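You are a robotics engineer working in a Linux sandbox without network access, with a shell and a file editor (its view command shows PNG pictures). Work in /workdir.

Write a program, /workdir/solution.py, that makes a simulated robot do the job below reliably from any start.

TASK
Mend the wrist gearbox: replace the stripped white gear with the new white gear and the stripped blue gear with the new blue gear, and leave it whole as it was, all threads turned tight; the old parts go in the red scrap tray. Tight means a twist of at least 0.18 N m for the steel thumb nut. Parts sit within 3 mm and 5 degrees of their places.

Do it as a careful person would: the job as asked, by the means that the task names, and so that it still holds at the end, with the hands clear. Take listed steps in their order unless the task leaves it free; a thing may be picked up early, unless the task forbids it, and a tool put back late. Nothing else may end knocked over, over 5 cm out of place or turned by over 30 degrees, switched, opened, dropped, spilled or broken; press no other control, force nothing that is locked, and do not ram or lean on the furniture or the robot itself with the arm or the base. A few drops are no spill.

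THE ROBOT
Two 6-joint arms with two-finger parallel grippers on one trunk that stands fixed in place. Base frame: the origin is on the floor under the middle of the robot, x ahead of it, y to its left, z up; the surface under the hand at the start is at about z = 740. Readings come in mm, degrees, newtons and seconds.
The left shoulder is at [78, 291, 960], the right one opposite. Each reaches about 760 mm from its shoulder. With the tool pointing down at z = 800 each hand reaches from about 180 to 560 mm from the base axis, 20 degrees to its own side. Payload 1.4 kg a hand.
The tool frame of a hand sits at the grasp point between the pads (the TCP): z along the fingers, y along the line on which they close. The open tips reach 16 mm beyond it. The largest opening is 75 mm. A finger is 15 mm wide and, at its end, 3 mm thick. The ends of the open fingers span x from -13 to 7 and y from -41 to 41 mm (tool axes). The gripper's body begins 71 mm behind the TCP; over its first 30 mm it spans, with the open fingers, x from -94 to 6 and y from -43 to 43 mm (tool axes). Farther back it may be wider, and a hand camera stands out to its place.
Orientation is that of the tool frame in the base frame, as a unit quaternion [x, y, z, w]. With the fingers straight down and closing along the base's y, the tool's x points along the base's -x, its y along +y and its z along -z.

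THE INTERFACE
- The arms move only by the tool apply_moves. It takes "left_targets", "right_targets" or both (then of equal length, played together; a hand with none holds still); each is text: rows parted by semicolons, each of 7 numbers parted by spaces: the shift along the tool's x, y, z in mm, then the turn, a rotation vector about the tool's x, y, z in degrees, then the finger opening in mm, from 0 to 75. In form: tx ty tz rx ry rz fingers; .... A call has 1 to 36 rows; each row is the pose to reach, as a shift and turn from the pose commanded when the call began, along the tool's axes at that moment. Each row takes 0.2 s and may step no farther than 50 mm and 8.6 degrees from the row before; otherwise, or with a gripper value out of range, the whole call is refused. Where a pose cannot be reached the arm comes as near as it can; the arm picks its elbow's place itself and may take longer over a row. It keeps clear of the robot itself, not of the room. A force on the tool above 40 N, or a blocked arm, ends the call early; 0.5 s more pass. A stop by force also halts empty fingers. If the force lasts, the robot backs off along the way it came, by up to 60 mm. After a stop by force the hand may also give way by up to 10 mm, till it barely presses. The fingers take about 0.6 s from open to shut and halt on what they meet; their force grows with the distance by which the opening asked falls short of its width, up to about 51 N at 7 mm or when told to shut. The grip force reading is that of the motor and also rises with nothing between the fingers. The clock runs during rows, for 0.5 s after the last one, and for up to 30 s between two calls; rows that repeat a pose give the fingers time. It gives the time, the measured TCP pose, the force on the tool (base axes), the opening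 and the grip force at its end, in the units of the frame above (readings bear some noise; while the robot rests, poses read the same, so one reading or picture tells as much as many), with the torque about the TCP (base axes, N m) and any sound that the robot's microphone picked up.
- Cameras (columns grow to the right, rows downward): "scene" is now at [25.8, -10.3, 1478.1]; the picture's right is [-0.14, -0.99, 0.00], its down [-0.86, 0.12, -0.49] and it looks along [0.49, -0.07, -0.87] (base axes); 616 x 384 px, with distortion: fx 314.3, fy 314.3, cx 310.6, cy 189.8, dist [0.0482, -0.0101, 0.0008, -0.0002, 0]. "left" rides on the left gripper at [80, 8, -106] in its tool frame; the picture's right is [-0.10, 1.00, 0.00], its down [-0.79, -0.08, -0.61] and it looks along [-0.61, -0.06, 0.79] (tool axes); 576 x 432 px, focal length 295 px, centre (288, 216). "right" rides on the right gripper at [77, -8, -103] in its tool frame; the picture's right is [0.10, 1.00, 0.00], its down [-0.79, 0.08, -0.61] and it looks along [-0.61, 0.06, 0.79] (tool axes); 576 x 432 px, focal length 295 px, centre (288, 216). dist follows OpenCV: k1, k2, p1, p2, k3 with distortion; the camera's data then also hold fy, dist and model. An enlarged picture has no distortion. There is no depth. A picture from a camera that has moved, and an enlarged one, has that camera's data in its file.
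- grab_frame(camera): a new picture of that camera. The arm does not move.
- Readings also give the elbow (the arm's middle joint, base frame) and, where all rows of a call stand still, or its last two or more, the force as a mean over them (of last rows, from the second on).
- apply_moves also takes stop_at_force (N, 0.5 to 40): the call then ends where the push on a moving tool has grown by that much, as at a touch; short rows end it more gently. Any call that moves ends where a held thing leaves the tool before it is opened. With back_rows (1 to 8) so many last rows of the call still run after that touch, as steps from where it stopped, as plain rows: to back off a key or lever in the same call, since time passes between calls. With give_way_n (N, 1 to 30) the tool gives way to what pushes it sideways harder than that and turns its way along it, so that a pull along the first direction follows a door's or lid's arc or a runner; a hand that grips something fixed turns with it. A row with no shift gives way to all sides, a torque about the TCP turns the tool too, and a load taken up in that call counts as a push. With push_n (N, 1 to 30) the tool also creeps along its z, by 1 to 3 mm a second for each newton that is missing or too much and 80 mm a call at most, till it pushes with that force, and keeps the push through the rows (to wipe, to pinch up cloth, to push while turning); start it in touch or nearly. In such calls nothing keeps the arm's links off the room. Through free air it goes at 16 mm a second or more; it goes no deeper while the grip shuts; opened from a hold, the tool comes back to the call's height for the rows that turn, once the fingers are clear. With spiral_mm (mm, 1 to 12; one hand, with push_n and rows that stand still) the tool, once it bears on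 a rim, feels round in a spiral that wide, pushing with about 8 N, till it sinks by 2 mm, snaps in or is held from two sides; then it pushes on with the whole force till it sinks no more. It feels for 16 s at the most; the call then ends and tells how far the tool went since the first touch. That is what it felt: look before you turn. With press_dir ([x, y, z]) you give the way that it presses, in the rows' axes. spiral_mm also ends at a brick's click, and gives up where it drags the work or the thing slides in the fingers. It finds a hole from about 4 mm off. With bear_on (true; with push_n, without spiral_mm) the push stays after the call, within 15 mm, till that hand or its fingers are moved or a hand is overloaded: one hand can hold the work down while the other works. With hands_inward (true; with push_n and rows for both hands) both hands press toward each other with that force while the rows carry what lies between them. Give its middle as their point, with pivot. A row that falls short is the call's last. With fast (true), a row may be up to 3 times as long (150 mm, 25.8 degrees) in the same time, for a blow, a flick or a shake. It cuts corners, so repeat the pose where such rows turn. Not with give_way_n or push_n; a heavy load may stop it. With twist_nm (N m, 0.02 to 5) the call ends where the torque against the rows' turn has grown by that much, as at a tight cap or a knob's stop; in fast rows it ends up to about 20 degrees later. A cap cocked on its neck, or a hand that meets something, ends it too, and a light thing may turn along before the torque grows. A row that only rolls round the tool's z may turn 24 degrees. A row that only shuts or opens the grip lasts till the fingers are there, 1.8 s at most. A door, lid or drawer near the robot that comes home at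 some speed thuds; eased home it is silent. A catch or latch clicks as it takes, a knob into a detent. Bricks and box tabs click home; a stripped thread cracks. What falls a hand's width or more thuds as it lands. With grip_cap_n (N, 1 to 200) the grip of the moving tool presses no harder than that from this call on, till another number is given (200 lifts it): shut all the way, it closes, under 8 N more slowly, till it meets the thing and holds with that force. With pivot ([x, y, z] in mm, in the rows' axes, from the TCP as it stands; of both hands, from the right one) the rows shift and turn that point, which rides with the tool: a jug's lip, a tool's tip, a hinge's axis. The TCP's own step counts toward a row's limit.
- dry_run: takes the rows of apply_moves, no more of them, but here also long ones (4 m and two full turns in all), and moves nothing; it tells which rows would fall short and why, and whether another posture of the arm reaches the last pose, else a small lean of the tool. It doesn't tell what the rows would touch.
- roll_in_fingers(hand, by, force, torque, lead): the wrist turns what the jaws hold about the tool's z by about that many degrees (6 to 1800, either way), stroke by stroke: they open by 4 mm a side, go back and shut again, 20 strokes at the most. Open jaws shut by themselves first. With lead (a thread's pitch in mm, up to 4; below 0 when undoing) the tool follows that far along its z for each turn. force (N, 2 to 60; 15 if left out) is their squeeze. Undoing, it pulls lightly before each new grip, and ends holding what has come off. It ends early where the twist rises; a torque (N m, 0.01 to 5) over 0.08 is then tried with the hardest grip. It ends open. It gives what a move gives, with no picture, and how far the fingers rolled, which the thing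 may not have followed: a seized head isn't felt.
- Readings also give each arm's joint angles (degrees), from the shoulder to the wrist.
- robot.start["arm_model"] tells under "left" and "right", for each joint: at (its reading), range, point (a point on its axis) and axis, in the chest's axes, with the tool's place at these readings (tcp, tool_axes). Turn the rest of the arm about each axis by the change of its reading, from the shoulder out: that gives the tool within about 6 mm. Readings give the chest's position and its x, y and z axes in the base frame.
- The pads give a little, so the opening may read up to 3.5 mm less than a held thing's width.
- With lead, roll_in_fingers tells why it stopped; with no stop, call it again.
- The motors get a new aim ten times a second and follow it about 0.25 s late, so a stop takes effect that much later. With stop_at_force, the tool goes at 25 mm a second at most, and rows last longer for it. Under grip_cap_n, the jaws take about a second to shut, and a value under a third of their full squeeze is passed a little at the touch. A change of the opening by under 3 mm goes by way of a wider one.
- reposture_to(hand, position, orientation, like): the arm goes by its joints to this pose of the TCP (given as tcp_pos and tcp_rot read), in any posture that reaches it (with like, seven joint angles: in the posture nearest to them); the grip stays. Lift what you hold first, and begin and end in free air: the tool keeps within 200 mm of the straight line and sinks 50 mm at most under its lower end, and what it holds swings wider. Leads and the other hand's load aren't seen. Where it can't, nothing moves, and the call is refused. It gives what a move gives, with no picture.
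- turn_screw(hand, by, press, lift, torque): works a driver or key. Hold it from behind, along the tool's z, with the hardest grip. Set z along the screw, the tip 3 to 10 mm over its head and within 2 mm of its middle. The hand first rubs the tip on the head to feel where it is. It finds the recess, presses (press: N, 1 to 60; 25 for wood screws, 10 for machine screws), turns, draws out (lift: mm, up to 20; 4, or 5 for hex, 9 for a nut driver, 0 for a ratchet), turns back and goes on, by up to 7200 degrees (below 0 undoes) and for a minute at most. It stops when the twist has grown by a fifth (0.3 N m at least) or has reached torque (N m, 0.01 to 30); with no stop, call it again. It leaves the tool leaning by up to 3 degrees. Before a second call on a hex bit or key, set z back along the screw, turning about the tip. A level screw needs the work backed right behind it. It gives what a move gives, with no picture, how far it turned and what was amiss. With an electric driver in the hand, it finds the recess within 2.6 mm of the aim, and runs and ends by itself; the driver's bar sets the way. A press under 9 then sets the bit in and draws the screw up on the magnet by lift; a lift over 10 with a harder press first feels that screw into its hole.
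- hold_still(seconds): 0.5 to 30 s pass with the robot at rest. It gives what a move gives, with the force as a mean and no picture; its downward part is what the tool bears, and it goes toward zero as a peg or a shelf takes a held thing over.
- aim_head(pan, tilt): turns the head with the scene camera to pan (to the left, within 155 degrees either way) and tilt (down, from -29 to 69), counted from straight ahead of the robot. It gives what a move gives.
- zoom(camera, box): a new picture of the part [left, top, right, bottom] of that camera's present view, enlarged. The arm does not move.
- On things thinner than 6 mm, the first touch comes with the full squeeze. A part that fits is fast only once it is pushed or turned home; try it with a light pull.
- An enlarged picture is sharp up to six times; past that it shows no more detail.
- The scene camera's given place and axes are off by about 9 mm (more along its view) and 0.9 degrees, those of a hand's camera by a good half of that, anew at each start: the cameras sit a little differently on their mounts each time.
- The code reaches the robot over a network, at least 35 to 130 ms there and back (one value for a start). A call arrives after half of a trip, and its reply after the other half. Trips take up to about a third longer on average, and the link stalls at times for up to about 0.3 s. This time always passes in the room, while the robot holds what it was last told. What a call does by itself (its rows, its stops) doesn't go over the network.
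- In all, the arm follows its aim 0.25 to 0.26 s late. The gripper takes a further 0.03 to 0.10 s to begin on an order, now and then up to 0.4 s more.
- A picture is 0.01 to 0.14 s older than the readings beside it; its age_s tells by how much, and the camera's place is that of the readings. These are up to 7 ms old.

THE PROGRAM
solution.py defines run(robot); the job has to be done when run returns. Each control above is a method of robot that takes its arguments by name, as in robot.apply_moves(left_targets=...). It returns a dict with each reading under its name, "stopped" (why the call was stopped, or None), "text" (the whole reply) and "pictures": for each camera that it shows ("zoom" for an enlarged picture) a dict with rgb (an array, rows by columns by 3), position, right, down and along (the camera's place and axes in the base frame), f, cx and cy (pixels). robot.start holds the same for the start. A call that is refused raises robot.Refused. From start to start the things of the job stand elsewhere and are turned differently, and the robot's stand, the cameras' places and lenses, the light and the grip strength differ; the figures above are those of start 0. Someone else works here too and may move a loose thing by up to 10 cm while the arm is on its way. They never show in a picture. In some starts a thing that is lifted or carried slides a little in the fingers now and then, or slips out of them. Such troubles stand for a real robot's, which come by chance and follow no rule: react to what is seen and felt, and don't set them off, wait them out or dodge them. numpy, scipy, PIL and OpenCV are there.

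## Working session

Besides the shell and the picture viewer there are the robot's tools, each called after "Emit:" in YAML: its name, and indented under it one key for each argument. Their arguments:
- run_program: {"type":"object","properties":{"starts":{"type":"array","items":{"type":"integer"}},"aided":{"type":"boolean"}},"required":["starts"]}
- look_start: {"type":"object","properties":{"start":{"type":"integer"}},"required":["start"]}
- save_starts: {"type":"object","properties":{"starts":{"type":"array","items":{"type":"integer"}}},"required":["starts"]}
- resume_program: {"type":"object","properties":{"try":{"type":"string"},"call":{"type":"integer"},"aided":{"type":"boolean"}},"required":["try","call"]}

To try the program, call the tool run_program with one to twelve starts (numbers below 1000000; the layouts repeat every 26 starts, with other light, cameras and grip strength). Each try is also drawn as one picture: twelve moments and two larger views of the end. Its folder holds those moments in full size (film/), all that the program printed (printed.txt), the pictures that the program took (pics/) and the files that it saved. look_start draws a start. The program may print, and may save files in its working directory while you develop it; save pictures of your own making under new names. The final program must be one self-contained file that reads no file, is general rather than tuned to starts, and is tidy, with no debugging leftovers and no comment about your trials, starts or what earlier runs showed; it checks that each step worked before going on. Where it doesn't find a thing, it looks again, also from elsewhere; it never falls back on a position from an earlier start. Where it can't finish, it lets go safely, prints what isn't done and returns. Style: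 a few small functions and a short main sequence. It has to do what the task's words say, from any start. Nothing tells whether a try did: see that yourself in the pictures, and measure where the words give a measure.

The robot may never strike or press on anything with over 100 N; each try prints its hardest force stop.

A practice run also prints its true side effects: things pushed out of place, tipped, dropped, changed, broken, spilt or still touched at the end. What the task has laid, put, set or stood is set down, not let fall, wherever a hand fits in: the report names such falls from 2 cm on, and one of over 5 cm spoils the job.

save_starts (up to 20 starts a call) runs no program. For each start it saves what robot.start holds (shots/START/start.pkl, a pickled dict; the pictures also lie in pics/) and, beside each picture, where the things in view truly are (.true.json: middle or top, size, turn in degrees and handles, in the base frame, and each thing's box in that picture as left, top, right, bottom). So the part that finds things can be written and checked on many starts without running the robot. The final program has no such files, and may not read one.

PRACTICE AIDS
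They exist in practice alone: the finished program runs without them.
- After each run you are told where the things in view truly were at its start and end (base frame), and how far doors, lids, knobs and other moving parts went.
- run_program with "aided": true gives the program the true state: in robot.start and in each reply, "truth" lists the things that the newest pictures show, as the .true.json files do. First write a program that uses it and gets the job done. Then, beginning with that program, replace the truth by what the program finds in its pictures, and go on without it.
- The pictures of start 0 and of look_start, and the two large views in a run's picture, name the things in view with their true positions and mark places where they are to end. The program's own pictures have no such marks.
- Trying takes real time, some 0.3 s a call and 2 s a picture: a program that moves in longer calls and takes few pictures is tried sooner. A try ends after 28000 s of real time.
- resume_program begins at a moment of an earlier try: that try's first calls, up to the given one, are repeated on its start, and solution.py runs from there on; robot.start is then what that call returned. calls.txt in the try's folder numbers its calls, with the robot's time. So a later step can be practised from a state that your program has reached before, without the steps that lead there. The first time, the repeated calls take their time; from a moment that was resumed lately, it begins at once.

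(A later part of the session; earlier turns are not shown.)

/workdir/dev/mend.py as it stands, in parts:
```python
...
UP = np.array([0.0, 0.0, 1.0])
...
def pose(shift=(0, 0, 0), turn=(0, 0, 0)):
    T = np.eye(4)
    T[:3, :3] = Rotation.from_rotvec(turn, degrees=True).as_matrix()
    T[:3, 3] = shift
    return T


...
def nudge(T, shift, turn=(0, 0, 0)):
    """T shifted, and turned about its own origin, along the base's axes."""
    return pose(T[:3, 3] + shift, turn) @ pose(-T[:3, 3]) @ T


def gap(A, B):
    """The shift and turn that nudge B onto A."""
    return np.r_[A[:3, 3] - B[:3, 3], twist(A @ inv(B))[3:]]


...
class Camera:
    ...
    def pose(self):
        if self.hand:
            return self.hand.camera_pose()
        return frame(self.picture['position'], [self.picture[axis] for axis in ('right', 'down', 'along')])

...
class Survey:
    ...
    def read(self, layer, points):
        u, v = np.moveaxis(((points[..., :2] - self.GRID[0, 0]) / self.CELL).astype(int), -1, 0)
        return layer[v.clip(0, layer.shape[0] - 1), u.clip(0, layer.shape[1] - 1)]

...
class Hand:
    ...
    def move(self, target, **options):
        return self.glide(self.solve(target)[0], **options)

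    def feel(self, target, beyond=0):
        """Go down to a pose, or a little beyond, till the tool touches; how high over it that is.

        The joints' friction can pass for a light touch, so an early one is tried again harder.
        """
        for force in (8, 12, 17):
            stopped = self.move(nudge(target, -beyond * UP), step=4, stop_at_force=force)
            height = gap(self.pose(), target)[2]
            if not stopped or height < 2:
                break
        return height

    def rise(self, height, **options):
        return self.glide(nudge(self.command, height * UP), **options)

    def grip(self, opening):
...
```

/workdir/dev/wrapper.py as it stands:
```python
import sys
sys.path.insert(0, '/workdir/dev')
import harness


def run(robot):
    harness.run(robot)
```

Emit:
run_program:
  starts: [2401,2430,2459,2488,2517,2546,2575,2604,2633,2662,2691,2720]
  aided: false

```text
start 2401: the program ran to its end; ended at 909 s after 494 calls; force stops 0; side effects: none; picture: runs/057_start2401/film.png
truly, at the start (base frame, mm): white gear middle [573.0, 217.0, 759.0], turned 49.0 degrees; blue gear middle [593.0, 315.0, 755.0], turned -47.0 degrees; brass gear middle [490.0, 18.0, 809.0], turned -90.0 degrees; bearing bar middle [490.0, 50.0, 824.0], turned -90.0 degrees; steel thumb nut middle [490.0, 138.0, 835.0], turned -90.0 degrees; steel thumb nut middle [490.0, -38.0, 835.0], turned -90.0 degrees; stripped white gear middle [490.0, 82.0, 800.0], turned -90.0 degrees; stripped blue gear middle [490.0, 50.0, 804.0], turned -90.0 degrees; red scrap tray top [490.0, -240.0, 744.0], turned -90.0 degrees; red scrap tray middle [490.0, -240.0, 754.0], turned -90.0 degrees
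truly, at the end (base frame, mm): white gear middle [490.0, 82.0, 800.0], turned 53.0 degrees; blue gear middle [490.0, 50.0, 804.0], turned -63.0 degrees; brass gear middle [490.0, 18.0, 809.0], turned -79.0 degrees; bearing bar middle [489.0, 49.0, 824.0], turned -90.0 degrees; steel thumb nut middle [490.0, 138.0, 835.0], turned 34.0 degrees; steel thumb nut middle [490.0, -38.0, 835.0], turned 23.0 degrees; stripped white gear middle [490.0, -271.0, 763.0], turned -102.0 degrees; stripped blue gear middle [488.0, -210.0, 759.0], turned -90.0 degrees; red scrap tray top [490.0, -240.0, 744.0], turned -90.0 degrees; red scrap tray middle [490.0, -240.0, 754.0], turned -90.0 degrees
the brass gear is not where it was
The left thumb nut is down on the bar and tight: 0.45 N m read.
The right thumb nut is down on the bar and tight: 0.51 N m read.
The gearbox is mended.

start 2430: the program ran to its end; ended at 1062 s after 549 calls; force stops 0; side effects: none; picture: runs/057_start2430/film.png
truly, at the start (base frame, mm): white gear middle [477.0, 317.0, 759.0], turned 132.0 degrees; blue gear middle [629.0, 299.0, 755.0], turned -179.0 degrees; brass gear middle [490.0, -82.0, 809.0], turned -90.0 degrees; bearing bar middle [490.0, -50.0, 824.0], turned -90.0 degrees; steel thumb nut middle [490.0, 38.0, 835.0], turned -90.0 degrees; steel thumb nut middle [490.0, -138.0, 835.0], turned -90.0 degrees; stripped white gear middle [490.0, -19.0, 800.0], turned -90.0 degrees; stripped blue gear middle [490.0, -50.0, 804.0], turned -90.0 degrees; red scrap tray top [490.0, -340.0, 744.0], turned -90.0 degrees; red scrap tray middle [490.0, -340.0, 754.0], turned -90.0 degrees
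truly, at the end (base frame, mm): white gear middle [490.0, -19.0, 800.0], turned 116.0 degrees; blue gear middle [490.0, -50.0, 804.0], turned 175.0 degrees; brass gear middle [490.0, -82.0, 809.0], turned -78.0 degrees; bearing bar middle [490.0, -50.0, 824.0], turned -90.0 degrees; steel thumb nut middle [490.0, 38.0, 835.0], turned 28.0 degrees; steel thumb nut middle [490.0, -138.0, 835.0], turned 10.0 degrees; stripped white gear middle [489.0, -370.0, 763.0], turned -120.0 degrees; stripped blue gear middle [490.0, -309.0, 759.0], turned -109.0 degrees; red scrap tray top [490.0, -340.0, 744.0], turned -90.0 degrees; red scrap tray middle [490.0, -340.0, 754.0], turned -90.0 degrees
the right thumb nut slipped out of the fingers
the bearing bar slipped out of the fingers
the brass gear slipped out of the fingers
the right arm was stopped: stopped in row 1 (right hand): the held thing left the tool; the commanded pose is now the measured one
The left thumb nut is down on the bar and tight: 0.46 N m read.
The right thumb nut is down on the bar and tight: 0.49 N m read.
The gearbox is mended.

start 2459: the program ran to its end; ended at 935 s after 514 calls; force stops 0; side effects: none; picture: runs/057_start2459/film.png
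truly, at the start (base frame, mm): white gear middle [409.0, 283.0, 759.0], turned 119.0 degrees; blue gear middle [516.0, 424.0, 755.0], turned -116.0 degrees; brass gear middle [490.0, 18.0, 809.0], turned -90.0 degrees; bearing bar middle [490.0, 50.0, 824.0], turned -90.0 degrees; steel thumb nut middle [490.0, 138.0, 835.0], turned -90.0 degrees; steel thumb nut middle [490.0, -38.0, 835.0], turned -90.0 degrees; stripped white gear middle [490.0, 81.0, 800.0], turned -90.0 degrees; stripped blue gear middle [490.0, 50.0, 804.0], turned -90.0 degrees; red scrap tray top [490.0, -240.0, 744.0], turned -90.0 degrees; red scrap tray middle [490.0, -240.0, 754.0], turned -90.0 degrees
truly, at the end (base frame, mm): white gear middle [490.0, 81.0, 800.0], turned 112.0 degrees; blue gear middle [490.0, 50.0, 804.0], turned -133.0 degrees; brass gear middle [490.0, 19.0, 809.0], turned -24.0 degrees; bearing bar middle [490.0, 50.0, 824.0], turned -90.0 degrees; steel thumb nut middle [490.0, 138.0, 835.0], turned 50.0 degrees; steel thumb nut middle [490.0, -38.0, 835.0], turned 27.0 degrees; stripped white gear middle [490.0, -271.0, 763.0], turned -100.0 degrees; stripped blue gear middle [491.0, -214.0, 759.0], turned -88.0 degrees; red scrap tray top [490.0, -240.0, 744.0], turned -90.0 degrees; red scrap tray middle [490.0, -240.0, 754.0], turned -90.0 degrees
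the bearing bar slipped out of the fingers
The left thumb nut is down on the bar and tight: 0.48 N m read.
The right thumb nut is down on the bar and tight: 0.51 N m read.
The gearbox is mended.

start 2488: the program ran to its end; ended at 917 s after 502 calls; force stops 0; side effects: none; picture: runs/057_start2488/film.png
truly, at the start (base frame, mm): white gear middle [452.0, 104.0, 759.0], turned 108.0 degrees; blue gear middle [575.0, 241.0, 755.0], turned -177.0 degrees; brass gear middle [490.0, -182.0, 809.0], turned -90.0 degrees; bearing bar middle [490.0, -150.0, 824.0], turned -90.0 degrees; steel thumb nut middle [490.0, -62.0, 835.0], turned -90.0 degrees; steel thumb nut middle [490.0, -238.0, 835.0], turned -90.0 degrees; stripped white gear middle [490.0, -119.0, 800.0], turned -90.0 degrees; stripped blue gear middle [490.0, -150.0, 804.0], turned -90.0 degrees; red scrap tray top [490.0, -440.0, 744.0], turned -90.0 degrees; red scrap tray middle [490.0, -440.0, 754.0], turned -90.0 degrees; leaflet middle [700.0, -188.0, 873.0], turned -80.0 degrees
truly, at the end (base frame, mm): white gear middle [490.0, -118.0, 800.0], turned 90.0 degrees; blue gear middle [490.0, -150.0, 804.0], turned 159.0 degrees; brass gear middle [490.0, -182.0, 809.0], turned -91.0 degrees; bearing bar middle [490.0, -150.0, 824.0], turned -90.0 degrees; steel thumb nut middle [490.0, -62.0, 835.0], turned 20.0 degrees; steel thumb nut middle [490.0, -238.0, 835.0], turned 48.0 degrees; stripped white gear middle [491.0, -483.0, 763.0], turned -122.0 degrees; stripped blue gear middle [490.0, -416.0, 759.0], turned -110.0 degrees; red scrap tray top [490.0, -440.0, 744.0], turned -90.0 degrees; red scrap tray middle [490.0, -440.0, 754.0], turned -90.0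 degrees
The left thumb nut is down on the bar and tight: 0.52 N m read.
The right thumb nut is down on the bar and tight: 0.45 N m read.
The gearbox is mended.

start 2517: the program ran to its end; ended at 906 s after 492 calls; force stops 0; side effects: none; picture: runs/057_start2517/film.png
truly, at the start (base frame, mm): white gear middle [384.0, 214.0, 759.0], turned -122.0 degrees; blue gear middle [373.0, 60.0, 755.0], turned -54.0 degrees; brass gear middle [490.0, -82.0, 809.0], turned -90.0 degrees; bearing bar middle [490.0, -50.0, 824.0], turned -90.0 degrees; steel thumb nut middle [490.0, 38.0, 835.0], turned -90.0 degrees; steel thumb nut middle [490.0, -138.0, 835.0], turned -90.0 degrees; stripped white gear middle [490.0, -19.0, 800.0], turned -90.0 degrees; stripped blue gear middle [490.0, -50.0, 804.0], turned -90.0 degrees; red scrap tray top [490.0, -340.0, 744.0], turned -90.0 degrees; red scrap tray middle [490.0, -340.0, 754.0], turned -90.0 degrees; leaflet middle [694.0, -160.0, 873.0], turned -88.0 degrees
truly, at the end (base frame, mm): white gear middle [490.0, -19.0, 800.0], turned -128.0 degrees; blue gear middle [490.0, -50.0, 804.0], turned -76.0 degrees; brass gear middle [490.0, -82.0, 809.0], turned -106.0 degrees; bearing bar middle [490.0, -51.0, 824.0], turned -90.0 degrees; steel thumb nut middle [490.0, 38.0, 835.0], turned 32.0 degrees; steel thumb nut middle [490.0, -138.0, 835.0], turned 48.0 degrees; stripped white gear middle [491.0, -372.0, 763.0], turned -103.0 degrees; stripped blue gear middle [490.0, -312.0, 759.0], turned -107.0 degrees; red scrap tray top [490.0, -340.0, 744.0], turned -90.0 degrees; red scrap tray middle [490.0, -340.0, 754.0], turned -90.0 degrees
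The left thumb nut is down on the bar and tight: 0.48 N m read.
The right thumb nut is down on the bar and tight: 0.48 N m read.
The gearbox is mended.

start 2546: the program ran to its end; ended at 914 s after 507 calls; force stops 0; side effects: none; picture: runs/057_start2546/film.png
truly, at the start (base frame, mm): white gear middle [502.0, 131.0, 759.0], turned -155.0 degrees; blue gear middle [619.0, 343.0, 755.0], turned -173.0 degrees; brass gear middle [490.0, -82.0, 809.0], turned -90.0 degrees; bearing bar middle [490.0, -50.0, 824.0], turned -90.0 degrees; steel thumb nut middle [490.0, 38.0, 835.0], turned -90.0 degrees; steel thumb nut middle [490.0, -138.0, 835.0], turned -90.0 degrees; stripped white gear middle [490.0, -19.0, 800.0], turned -90.0 degrees; stripped blue gear middle [490.0, -50.0, 804.0], turned -90.0 degrees; red scrap tray top [490.0, -340.0, 744.0], turned -90.0 degrees; red scrap tray middle [490.0, -340.0, 754.0], turned -90.0 degrees; leaflet middle [699.0, -64.0, 873.0], turned -91.0 degrees
truly, at the end (base frame, mm): white gear middle [490.0, -19.0, 800.0], turned -151.0 degrees; blue gear middle [490.0, -50.0, 804.0], turned 176.0 degrees; brass gear middle [490.0, -81.0, 809.0], turned -89.0 degrees; bearing bar middle [490.0, -50.0, 824.0], turned -90.0 degrees; steel thumb nut middle [490.0, 38.0, 835.0], turned 51.0 degrees; steel thumb nut middle [490.0, -138.0, 835.0], turned 58.0 degrees; stripped white gear middle [490.0, -371.0, 763.0], turned -104.0 degrees; stripped blue gear middle [490.0, -309.0, 759.0], turned -108.0 degrees; red scrap tray top [490.0, -340.0, 744.0], turned -90.0 degrees; red scrap tray middle [490.0, -340.0, 754.0], turned -90.0 degrees
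The left thumb nut is down on the bar and tight: 0.54 N m read.
The right thumb nut is down on the bar and tight: 0.48 N m read.
The gearbox is mended.

start 2575: the program ran to its end; ended at 889 s after 483 calls; force stops 0; side effects: none; picture: runs/057_start2575/film.png
truly, at the start (base frame, mm): white gear middle [398.0, 24.0, 759.0], turned -134.0 degrees; blue gear middle [575.0, -83.0, 755.0], turned 101.0 degrees; brass gear middle [490.0, -132.0, 809.0], turned -90.0 degrees; bearing bar middle [490.0, -100.0, 824.0], turned -90.0 degrees; steel thumb nut middle [490.0, -12.0, 835.0], turned -90.0 degrees; steel thumb nut middle [490.0, -188.0, 835.0], turned -90.0 degrees; stripped white gear middle [490.0, -69.0, 800.0], turned -90.0 degrees; stripped blue gear middle [490.0, -100.0, 804.0], turned -90.0 degrees; red scrap tray top [490.0, -390.0, 744.0], turned -90.0 degrees; red scrap tray middle [490.0, -390.0, 754.0], turned -90.0 degrees
truly, at the end (base frame, mm): white gear middle [490.0, -69.0, 800.0], turned -148.0 degrees; blue gear middle [490.0, -100.0, 804.0], turned 87.0 degrees; brass gear middle [490.0, -132.0, 809.0], turned -88.0 degrees; bearing bar middle [490.0, -100.0, 824.0], turned -90.0 degrees; steel thumb nut middle [490.0, -12.0, 835.0], turned 22.0 degrees; steel thumb nut middle [490.0, -188.0, 835.0], turned 47.0 degrees; stripped white gear middle [490.0, -420.0, 763.0], turned -121.0 degrees; stripped blue gear middle [490.0, -362.0, 759.0], turned -109.0 degrees; red scrap tray top [490.0, -390.0, 744.0], turned -90.0 degrees; red scrap tray middle [490.0, -390.0, 754.0], turned -90.0 degrees
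The left thumb nut is down on the bar and tight: 0.49 N m read.
The right thumb nut is down on the bar and tight: 0.50 N m read.
The gearbox is mended.

start 2604: the program ran to its end; ended at 537 s after 161 calls; force stops 0; side effects: none; picture: runs/057_start2604/film.png
truly, at the start (base frame, mm): white gear middle [345.0, 274.0, 759.0], turned -6.0 degrees; blue gear middle [386.0, -2.0, 755.0], turned 58.0 degrees; brass gear middle [490.0, -82.0, 809.0], turned -90.0 degrees; bearing bar middle [490.0, -50.0, 824.0], turned -90.0 degrees; steel thumb nut middle [490.0, 38.0, 835.0], turned -90.0 degrees; steel thumb nut middle [490.0, -138.0, 835.0], turned -90.0 degrees; stripped white gear middle [490.0, -19.0, 800.0], turned -90.0 degrees; stripped blue gear middle [490.0, -50.0, 804.0], turned -90.0 degrees; red scrap tray top [490.0, -340.0, 744.0], turned -90.0 degrees; red scrap tray middle [490.0, -340.0, 754.0], turned -90.0 degrees
truly, at the end (base frame, mm): white gear middle [345.0, 274.0, 759.0], turned -6.0 degrees; blue gear middle [386.0, -2.0, 755.0], turned 58.0 degrees; brass gear middle [490.0, -82.0, 809.0], turned -90.0 degrees; bearing bar middle [490.0, -50.0, 824.0], turned -90.0 degrees; steel thumb nut middle [380.0, -76.0, 747.0], turned 68.0 degrees; steel thumb nut middle [490.0, -138.0, 835.0], turned -90.0 degrees; stripped white gear middle [490.0, -19.0, 800.0], turned -90.0 degrees; stripped blue gear middle [490.0, -50.0, 804.0], turned -90.0 degrees; red scrap tray top [490.0, -340.0, 744.0], turned -90.0 degrees; red scrap tray middle [490.0, -340.0, 754.0], turned -90.0 degrees
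the fingers do not get down to the right thumb nut
the fingers do not get down to the right thumb nut
the fingers do not get down to the right thumb nut
Stopped: the right thumb nut does not come off. Not done: unscrew the right thumb nut; lay the right thumb nut aside; take the bearing bar off; take the brass gear off; scrap the stripped blue gear; scrap the stripped white gear; fit the new white gear; fit the new blue gear; fit the brass gear; fit the bearing bar; screw the left thumb nut on; screw the right thumb nut on.

start 2633: the program ran to its end; ended at 895 s after 485 calls; force stops 0; side effects: none; picture: runs/057_start2633/film.png
truly, at the start (base frame, mm): white gear middle [461.0, 103.0, 759.0], turned 62.0 degrees; blue gear middle [462.0, 319.0, 755.0], turned 37.0 degrees; brass gear middle [490.0, -132.0, 809.0], turned -90.0 degrees; bearing bar middle [490.0, -100.0, 824.0], turned -90.0 degrees; steel thumb nut middle [490.0, -12.0, 835.0], turned -90.0 degrees; steel thumb nut middle [490.0, -188.0, 835.0], turned -90.0 degrees; stripped white gear middle [490.0, -69.0, 800.0], turned -90.0 degrees; stripped blue gear middle [490.0, -100.0, 804.0], turned -90.0 degrees; red scrap tray top [490.0, -390.0, 744.0], turned -90.0 degrees; red scrap tray middle [490.0, -390.0, 754.0], turned -90.0 degrees
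truly, at the end (base frame, mm): white gear middle [490.0, -69.0, 800.0], turned 44.0 degrees; blue gear middle [490.0, -100.0, 804.0], turned 11.0 degrees; brass gear middle [490.0, -132.0, 809.0], turned -73.0 degrees; bearing bar middle [490.0, -100.0, 824.0], turned -90.0 degrees; steel thumb nut middle [490.0, -12.0, 835.0], turned 27.0 degrees; steel thumb nut middle [490.0, -188.0, 835.0], turned 44.0 degrees; stripped white gear middle [492.0, -421.0, 763.0], turned -123.0 degrees; stripped blue gear middle [490.0, -359.0, 759.0], turned -110.0 degrees; red scrap tray top [490.0, -390.0, 744.0], turned -90.0 degrees; red scrap tray middle [490.0, -390.0, 754.0], turned -90.0 degrees
The left thumb nut is down on the bar and tight: 0.46 N m read.
The right thumb nut is down on the bar and tight: 0.48 N m read.
The gearbox is mended.

start 2662: the program ran to its end; ended at 896 s after 494 calls; force stops 0; side effects: none; picture: runs/057_start2662/film.png
truly, at the start (base frame, mm): white gear middle [578.0, 236.0, 759.0], turned 122.0 degrees; blue gear middle [484.0, 146.0, 755.0], turned -49.0 degrees; brass gear middle [490.0, -82.0, 809.0], turned -90.0 degrees; bearing bar middle [490.0, -50.0, 824.0], turned -90.0 degrees; steel thumb nut middle [490.0, 38.0, 835.0], turned -90.0 degrees; steel thumb nut middle [490.0, -138.0, 835.0], turned -90.0 degrees; stripped white gear middle [490.0, -19.0, 800.0], turned -90.0 degrees; stripped blue gear middle [490.0, -50.0, 804.0], turned -90.0 degrees; red scrap tray top [490.0, -340.0, 744.0], turned -90.0 degrees; red scrap tray middle [490.0, -340.0, 754.0], turned -90.0 degrees
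truly, at the end (base frame, mm): white gear middle [490.0, -19.0, 800.0], turned 112.0 degrees; blue gear middle [490.0, -50.0, 804.0], turned -36.0 degrees; brass gear middle [490.0, -82.0, 809.0], turned -101.0 degrees; bearing bar middle [490.0, -51.0, 824.0], turned -90.0 degrees; steel thumb nut middle [490.0, 38.0, 835.0], turned 27.0 degrees; steel thumb nut middle [490.0, -138.0, 835.0], turned 56.0 degrees; stripped white gear middle [489.0, -372.0, 763.0], turned -104.0 degrees; stripped blue gear middle [489.0, -310.0, 759.0], turned -109.0 degrees; red scrap tray top [490.0, -340.0, 744.0], turned -90.0 degrees; red scrap tray middle [490.0, -340.0, 754.0], turned -90.0 degrees
The left thumb nut is down on the bar and tight: 0.47 N m read.
The right thumb nut is down on the bar and tight: 0.52 N m read.
The gearbox is mended.

start 2691: the program ran to its end; ended at 1001 s after 528 calls; force stops 0; side effects: none; picture: runs/057_start2691/film.png
truly, at the start (base frame, mm): white gear middle [376.0, 135.0, 759.0], turned 57.0 degrees; blue gear middle [424.0, 438.0, 755.0], turned -95.0 degrees; brass gear middle [490.0, 18.0, 809.0], turned -90.0 degrees; bearing bar middle [490.0, 50.0, 824.0], turned -90.0 degrees; steel thumb nut middle [490.0, 138.0, 835.0], turned -90.0 degrees; steel thumb nut middle [490.0, -38.0, 835.0], turned -90.0 degrees; stripped white gear middle [490.0, 81.0, 800.0], turned -90.0 degrees; stripped blue gear middle [490.0, 50.0, 804.0], turned -90.0 degrees; red scrap tray top [490.0, -240.0, 744.0], turned -90.0 degrees; red scrap tray middle [490.0, -240.0, 754.0], turned -90.0 degrees
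truly, at the end (base frame, mm): white gear middle [490.0, 81.0, 800.0], turned 116.0 degrees; blue gear middle [490.0, 50.0, 804.0], turned -116.0 degrees; brass gear middle [490.0, 19.0, 809.0], turned -102.0 degrees; bearing bar middle [491.0, 49.0, 824.0], turned -90.0 degrees; steel thumb nut middle [490.0, 138.0, 835.0], turned 50.0 degrees; steel thumb nut middle [490.0, -38.0, 835.0], turned 38.0 degrees; stripped white gear middle [492.0, -271.0, 763.0], turned -112.0 degrees; stripped blue gear middle [492.0, -210.0, 759.0], turned -88.0 degrees; red scrap tray top [490.0, -240.0, 744.0], turned -90.0 degrees; red scrap tray middle [490.0, -240.0, 754.0], turned -90.0 degrees
the new white gear is not where it was
the fingers do not get down to the new white gear
The left thumb nut is down on the bar and tight: 0.47 N m read.
The right thumb nut is down on the bar and tight: 0.49 N m read.
The gearbox is mended.

start 2720: the program ran to its end; ended at 1020 s after 554 calls; force stops 0; side effects: none; picture: runs/057_start2720/film.png
truly, at the start (base frame, mm): white gear middle [747.0, 54.0, 759.0], turned -3.0 degrees; blue gear middle [638.0, 11.0, 755.0], turned -126.0 degrees; brass gear middle [490.0, -182.0, 809.0], turned -90.0 degrees; bearing bar middle [490.0, -150.0, 824.0], turned -90.0 degrees; steel thumb nut middle [490.0, -62.0, 835.0], turned -90.0 degrees; steel thumb nut middle [490.0, -238.0, 835.0], turned -90.0 degrees; stripped white gear middle [490.0, -119.0, 800.0], turned -90.0 degrees; stripped blue gear middle [490.0, -150.0, 804.0], turned -90.0 degrees; red scrap tray top [490.0, -440.0, 744.0], turned -90.0 degrees; red scrap tray middle [490.0, -440.0, 754.0], turned -90.0 degrees
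truly, at the end (base frame, mm): white gear middle [490.0, -119.0, 800.0], turned -16.0 degrees; blue gear middle [490.0, -150.0, 804.0], turned -157.0 degrees; brass gear middle [490.0, -182.0, 809.0], turned -90.0 degrees; bearing bar middle [490.0, -151.0, 824.0], turned -90.0 degrees; steel thumb nut middle [490.0, -62.0, 835.0], turned 29.0 degrees; steel thumb nut middle [490.0, -238.0, 835.0], turned 32.0 degrees; stripped white gear middle [489.0, -470.0, 763.0], turned -121.0 degrees; stripped blue gear middle [494.0, -413.0, 759.0], turned -110.0 degrees; red scrap tray top [490.0, -440.0, 744.0], turned -90.0 degrees; red scrap tray middle [490.0, -440.0, 754.0], turned -90.0 degrees
The left thumb nut is down on the bar and tight: 0.49 N m read.
the right thumb nut is not where it was
The right thumb nut is down on the bar and tight: 0.44 N m read.
The gearbox is mended.
```

View /workdir/runs/057_start2604/film.png

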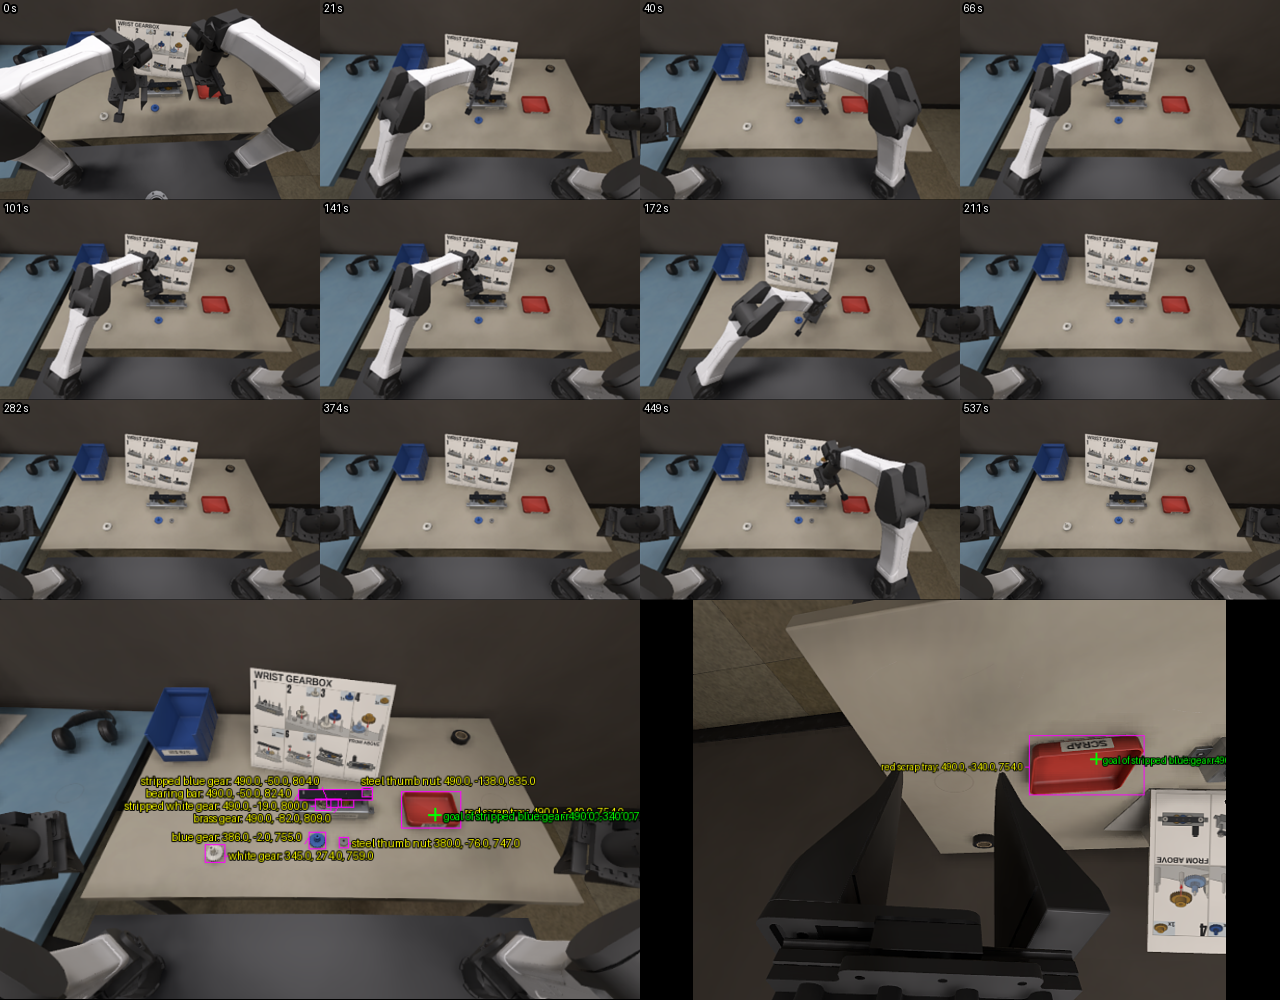

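```bash
cd /workdir; sed -n '78,125p' runs/057_start2604/calls.txt | tr '\n' ';'; echo; ls runs/057_start2604/pics | grep png | tr '\n' ' '; cat dev/cfg.json
```

```text
78 173.7 s apply_moves;79 175.1 s apply_moves;80 176.2 s hold_still;81 176.2 s zoom;82 179.6 s apply_moves;83 180.3 s reposture_to;84 184.9 s apply_moves;85 187.7 s apply_moves;86 188.6 s apply_moves;87 189.7 s hold_still;88 189.8 s grab_frame;89 189.8 s zoom;90 192.4 s apply_moves;91 193.7 s apply_moves;92 194.7 s apply_moves;93 198.5 s apply_moves;94 199.5 s aim_head;95 199.6 s grab_frame;96 199.7 s zoom;97 199.8 s zoom;98 199.8 s zoom;99 200.0 s zoom;100 200.2 s zoom;101 201.1 s zoom;102 210.8 s zoom;103 214.6 s zoom;104 225.2 s zoom;105 239.2 s zoom;106 249.8 s zoom;107 259.3 s zoom;108 270.5 s zoom;109 281.7 s zoom;110 291.9 s zoom;111 314.0 s apply_moves;112 315.0 s apply_moves;113 316.1 s hold_still;114 316.1 s grab_frame;115 316.2 s zoom;116 318.8 s apply_moves;117 320.2 s apply_moves;118 321.1 s apply_moves;119 324.9 s apply_moves;120 326.0 s aim_head;121 326.1 s grab_frame;122 326.1 s zoom;123 326.2 s zoom;124 326.3 s zoom;125 326.6 s zoom;
000_left.png 000_right.png 000_scene.png 007_scene.png 008_zoom.png 009_zoom.png 010_zoom.png 011_zoom.png 012_zoom.png 013_zoom.png 014_zoom.png 019_zoom.png 020_left.png 021_zoom.png 024_left.png 025_zoom.png 029_left.png 030_zoom.png 036_zoom.png 037_right.png 038_zoom.png 042_right.png 043_zoom.png 046_right.png 047_zoom.png 054_left.png 055_zoom.png 096_zoom.png 102_zoom.png 110_right.png 111_zoom.png 118_scene.png 119_zoom.png 120_zoom.png 121_zoom.png 122_zoom.png 123_zoom.png 124_zoom.png 125_zoom.png 127_zoom.png 128_zoom.png 130_zoom.png 132_zoom.png 133_zoom.png 135_zoom.png 136_zoom.png 138_zoom.png 143_right.png 144_zoom.png 150_scene.png 151_zoom.png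 152_zoom.png 153_zoom.png 154_zoom.png 155_zoom.png 156_zoom.png 157_zoom.png 158_zoom.png 160_zoom.png 161_zoom.png 163_zoom.png 164_zoom.png 166_zoom.png 167_zoom.png 169_zoom.png 174_right.png 175_zoom.png 181_scene.png 182_zoom.png 183_zoom.png 184_zoom.png 185_zoom.png 186_zoom.png 187_zoom.png 188_zoom.png 189_zoom.png 190_zoom.png 192_zoom.png 193_zoom.png 194_zoom.png 196_zoom.png 197_zoom.png {"rebuild":"049_start1683","call":74,"gy":-50,"step":2,"until":3,"lost":"left thumb nut","lost_at":[440,30,820],"exp":"jolt","picks":5}
```

```bash
cd /workdir && echo '{"until":4}' > dev/cfg.json && cp dev/wrapper.py solution.py
```

```text
(no output)
```

Emit:
run_program:
  starts: [2604]
  aided: true

```text
start 2604: the program ran to its end; ended at 469 s after 153 calls; force stops 0; side effects: none; picture: runs/058_start2604/film.png
truly, at the start (base frame, mm): white gear middle [345.0, 274.0, 759.0], turned -6.0 degrees; blue gear middle [386.0, -2.0, 755.0], turned 58.0 degrees; brass gear middle [490.0, -82.0, 809.0], turned -90.0 degrees; bearing bar middle [490.0, -50.0, 824.0], turned -90.0 degrees; steel thumb nut middle [490.0, 38.0, 835.0], turned -90.0 degrees; steel thumb nut middle [490.0, -138.0, 835.0], turned -90.0 degrees; stripped white gear middle [490.0, -19.0, 800.0], turned -90.0 degrees; stripped blue gear middle [490.0, -50.0, 804.0], turned -90.0 degrees; red scrap tray top [490.0, -340.0, 744.0], turned -90.0 degrees; red scrap tray middle [490.0, -340.0, 754.0], turned -90.0 degrees
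truly, at the end (base frame, mm): white gear middle [345.0, 274.0, 759.0], turned -6.0 degrees; blue gear middle [386.0, -2.0, 755.0], turned 58.0 degrees; brass gear middle [490.0, -82.0, 809.0], turned -90.0 degrees; bearing bar middle [490.0, -50.0, 824.0], turned -90.0 degrees; steel thumb nut middle [380.0, -76.0, 747.0], turned 67.0 degrees; steel thumb nut middle [490.0, -138.0, 835.0], turned -90.0 degrees; stripped white gear middle [490.0, -19.0, 800.0], turned -90.0 degrees; stripped blue gear middle [490.0, -50.0, 804.0], turned -90.0 degrees; red scrap tray top [490.0, -340.0, 744.0], turned -90.0 degrees; red scrap tray middle [490.0, -340.0, 754.0], turned -90.0 degrees
91 the fingers do not get down to the right thumb nut
118 the fingers do not get down to the right thumb nut
144 the fingers do not get down to the right thumb nut
153 STOPPED in step 3 unscrew the right thumb nut Stuck('the right thumb nut does not come off')
```

```bash
cd /workdir && cp dev/mend_v11.py solution.py; d=$(ls -d runs/*_start2604 | tail -1); echo $d; grep -n "STEP 3" $d/log.txt; sed -n '/STEP 3/,$p' $d/log.txt | cut -c1-330 | head -50; grep -E "orient|mount" $d/log.txt | head -12 | cut -c1-200
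```

```text
runs/058_start2604
94:  81   176 ==== STEP 3 unscrew the right thumb nut real 294
  81   176 ==== STEP 3 unscrew the right thumb nut real 294
  81   176 > approach 1
  82   179   . l app 4 -36 -2 -93 0 -0 0 38  => [373.9 -70.  902.2] o 37.7 F [-3.  4. -1.] Mz -0.01 e69 
  83   180   . l rep 1   => [373.5 -70.1 901.7] o 37.7 F [-2.  4. -1.] Mz 0.01 e69 
  84   184   . l app 20 358 361 -200 -17 -2 -44 38  => [219.9 454.3 950.7] o 37.7 F [0. 0. 0.] Mz -0.04 e128 
  85   187   . r app 11 -102 413 98 -13 0 -34 50  => [ 484.9 -139.1  908.3] o 49.9 F [-5. -2. -2.] Mz -0.02 e82 
  86   188   . r app 2 9 -0 24 0 0 -0 50  => [ 484.3 -138.   883.4] o 49.9 F [1. 0. 2.] Mz 0.02 e86 
  89   189 orient right 0.72 d [ 0.2  0.4  1.2  0.1 -0.3  0. ] off [18.  16.1  1.7 -0.9 -1.1  5.1]
  90   192   . r app 8 0 3 17 22 -2 55 50  => [ 490.3 -133.7  868. ] o 49.9 F [-6. -2. -1.] Mz 0.04 e77 
  91   194   . r app 4 6 -0 14 0 0 -0 50 {'stop_at_force': 8} => [ 489.3 -133.3  854.3] o 49.9 F [ 1. -0.  1.] Mz -0.01 e78 
  91   194 PRINT the fingers do not get down to the right thumb nut
  91   194 > hunt right thumb nut
  92   194   . r app 2 -19 1 -46 -0 0 0 50  => [ 488.1 -135.3  902.5] o 49.9 F [-4. -1. -1.] Mz 0.02 e71 
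  93   198   . r app 16 -63 -439 -39 -9 2 -21 50  => [ 220.4 -483.3  952.2] o 49.9 F [0. 0. 0.] Mz -0.03 e123 
  98   199 see scene right thumb nut 0.80 [ 504.  -122.7  832. ] lean [0.2 0.2] d [-3.6 -1.6 -2.   0.2  0.2 -0.1] est-true [-3.5 -1.7  4.5]
  99   199 see scene right thumb nut 0.78 [ 505.3 -123.2  830.2] lean [-0.2  0.1] d [-2.3 -2.2 -0.8 -0.2  0.1 -0. ] est-true [-2.3 -2.1  2.7]
 100   199 see scene right thumb nut 0.77 [ 506.5 -123.4  828.5] lean [ 0.  -0.1] d [-1.  -2.3  0.5  0.  -0.1 -0.1] est-true [-1.  -2.3  1. ]
 101   199 look_round scene right thumb nut [373.5 -54.6] 14s 0.40 [395.7 -58.1 757.6] tip 166 est-true [-0.5  0.   3.3]
 102   199 look_round scene right thumb nut [393.1 -37.1] 22s 0.49 [401.  -59.  764.5] tip 58 est-true [-3.3  0.4 21.4]
 103   199 look_round scene right thumb nut [394.8 -58. ] 16s 0.28 [394.1 -50.1 759.2] tip 127 est-true [-2.7  2.5  7.6]
 104   199 look_round scene right thumb nut [385.3 -78.1] 16s 0.39 [395.9 -58.2 757.5] tip 166 est-true [-0.4  0.2  3.2]
 105   199 look_round scene right thumb nut [582.   60.7] 21s 0.48 [498.4  51.9 841.4] tip 84 est-true [-10.2 180.4   7.2]
 106   199 look_round scene right thumb nut [498.4  59.2] 20s 0.48 [496.   51.5 844.6] tip 84 est-true [-12.6 179.9  10.4]
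 107   199 look_round scene right thumb nut [359.8 -76.1] 17s 0.40 [379.4 -57.  749.8] tip 65 est-true [-11.7   1.1   5.9]
 108   199 look_round scene right thumb nut [386.1 -57.2] 21s 0.45 [379.4 -61.6 749.8] tip 65 est-true [-11.8  -2.5   5.9]
 109   199 look_round scene right thumb nut [367.6 -29.3] 18s 0.39 [395.6 -58.1 757.7] tip 166 est-true [-0.6  0.3  3.4]
 110   199 look_round scene right thumb nut [ 507.6 -121.1] 17s 0.81 [ 499.4 -121.6  838. ] tip 0 est-true [-8.1 -0.6 10.5]
 111   199 look_round scene right thumb nut [ 499.5 -121.6] 26s 0.82 [ 499.4 -121.7  838. ] tip 0 est-true [-8.  -0.7 10.5]
 111   199 note right thumb nut loose tip 0 [([380.0, -76.0, 747.0], 0), ([490.0, -138.0, 835.0], 0)]
 111   199 plan right 1s tilt 21 head 21 slope 0.01 needed 22 width 25
 111   199 > approach 1
 112   324   . r app 11 -101 414 98 -13 0 -34 50  => [ 483.4 -137.9  906.4] o 49.9 F [-5. -2. -1.] Mz 0.03 e82 
 113   326   . r app 2 9 -0 24 0 0 -0 50  => [ 483.8 -137.8  883.1] o 49.9 F [0. 0. 1.] Mz -0.01 e85 
 116   326 orient right 0.69 d [-0.9  0.9 -0.5 -0.   0.   0.2] off [17.1 17.   1.2 -0.9 -1.   5.3]
 117   329   . r app 8 -1 2 16 22 -3 56 50  => [ 489.8 -134.3  871. ] o 49.9 F [-4. -2. -0.] Mz 0.06 e77 
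 118   330   . r app 4 6 -0 14 0 0 -0 50 {'stop_at_force': 8} => [ 491.3 -134.3  854.4] o 49.9 F [1. 1. 1.] Mz -0.01 e78 
 118   330 PRINT the fingers do not get down to the right thumb nut
 118   330 > hunt right thumb nut
 119   332   . r app 2 -19 1 -46 -0 0 0 50  => [ 489.5 -134.2  901.2] o 49.9 F [ 3.  1. -1.] Mz 0.04 e71 
 120   335   . r app 16 -65 -439 -39 -9 2 -21 50  => [ 222.3 -486.9  952.2] o 49.9 F [-0.  1. -1.] Mz -0.04 e122 
 125   336 see scene right thumb nut 0.80 [ 504.  -122.7  832. ] lean [0.2 0.1] d [-3.6 -1.6 -2.   0.2  0.1 -0.1] est-true [-3.5 -1.7  4.5]
 126   336 see scene right thumb nut 0.79 [ 505.3 -123.2  830.2] lean [-0.2  0. ] d [-2.3 -2.2 -0.8 -0.2  0.  -0. ] est-true [-2.3 -2.1  2.7]
 127   336 see scene right thumb nut 0.77 [ 506.5 -123.4  828.5] lean [ 0.  -0.1] d [-1.  -2.3  0.5  0.  -0.1 -0.1] est-true [-1.  -2.3  1. ]
 128   336 look_round scene right thumb nut [375.5 -50.7] 15s 0.50 [400.3 -59.4 763.9] tip 55 est-true [-3.7  0.2 21.1]
 129   336 look_round scene right thumb nut [394.3 -58.2] 18s 0.28 [393.9 -50.1 759.1] tip 127 est-true [-2.8  2.5  7.6]
 130   336 look_round scene right thumb nut [379.4 -76.1] 16s 0.50 [400.6 -59.4 764.1] tip 56 est-true [-3.5  0.3 21.2]
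 131   336 look_round scene right thumb nut [394.5 -58.1] 16s 0.27 [393.4 -50.1 759.1] tip 126 est-true [-2.9  2.5  7.7]
 132   336 look_round scene right thumb nut [397.1 -37.1] 17s 0.49 [401.2 -58.9 764.6] tip 59 est-true [-3.1  0.5 21.4]
 133   336 look_round scene right thumb nut [394.9 -57.9] 16s 0.28 [394.1 -50.1 759.2] tip 127 est-true [-2.7  2.5  7.6]
 134   336 look_round scene right thumb nut [582.   60.7] 18s 0.51 [498.3  51.8 841.4] tip 84 est-true [-10.4 180.3   7.2]
  16    22 mount left 0.85 [  78.2    5.  -100.6]
  18    22 orient left 0.73 d [17.5 15.5  0.6  0.9 -1.1  0.2] off [17.5 15.5  0.6  0.9 -1.1  0.2]
  22    26 orient left 0.74 d [ 0.   0.   0.3 -0.1 -0.   0. ] off [17.8 15.4  1.   0.8 -1.1  0.1]
  26    30 orient left 0.70 d [ 0.8  0.3 -0.   0.8  0.4 -0.2] off [18.5 16.1  0.4  1.6 -0.8 -0. ]
  30    40 mount right 0.79 [  78.8   -3.4 -105.6]
  32    40 orient right 0.68 d [18.8 14.8  0.5 -1.5 -0.3  5.2] off [18.8 14.8  0.5 -1.5 -0.3  5.2]
  36    45 orient right 0.72 d [-0.9  0.8  0.3  0.5 -0.5 -0.2] off [20.8 17.7  0.7 -0.1 -1.9  5. ]
  40    50 orient right 0.69 d [-0.4  0.4 -0.3  0.1  0.2  0. ] off [16.1 16.2  0.1 -1.2  0.4  5. ]
  46    60 orient left 0.74 d [-0.8 -0.2 -0.2  0.  -0.3 -0.1] off [18.2 15.6  0.6  1.5 -1.1  0. ]
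  89   189 orient right 0.72 d [ 0.2  0.4  1.2  0.1 -0.3  0. ] off [18.  16.1  1.7 -0.9 -1.1  5.1]
 116   326 orient right 0.69 d [-0.9  0.9 -0.5 -0.   0.   0.2] off [17.1 17.   1.2 -0.9 -1.   5.3]
 142   458 orient right 0.70 d [ 0.5 -1.   0.2 -0.  -0.1 -0.2] off [17.6 15.9  1.4 -1.  -1.1  5.1]
```

```bash
cd /workdir && python - <<'E'
s=open('dev/mend.py').read()
a='''        The joints' friction can pass for a light touch, so an early one is tried again harder.
        """
        for force in (8, 12, 17):
            stopped = self.move(nudge(target, -beyond * UP), step=4, stop_at_force=force)
            height = gap(self.pose(), target)[2]
            if not stopped or height < 2:
                break
        return height
'''
b='''        The joints' friction can pass for a light touch, so an early one is tried again harder.
        It can also hold the tool short of its command, which then goes on by that much.
        """
        for force in (8, 12, 17):
            stopped = self.move(nudge(target, -beyond * UP), step=4, stop_at_force=force)
            height = gap(self.pose(), target)[2]
            if height < (2 if stopped else 4):
                break
            if not stopped:
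                beyond += min(height - 1, 7)
        return height
'''
assert s.count(a)==1;open('dev/mend.py','w').write(s.replace(a,b))
E
cp dev/mend.py dev/mend_v12.py && cp dev/mend.py solution.py && python -c "import ast;ast.parse(open('solution.py').read());print('ok')"; ps aux --sort=-%cpu | head -4 | cut -c1-150
```

```text
ok
USER       PID %CPU %MEM    VSZ   RSS TTY      STAT START   TIME COMMAND
root     13147  0.7  0.0      0     0 ?        I    03:26   1:06 [kdamond.0]
root         1  0.4  0.3  67604 14160 ?        S<Ll Dec23   6:09 /process_api --firecracker-init --addr 0.0.0.0:2024 --max-ws-buffer-size 32768 --bloc
```

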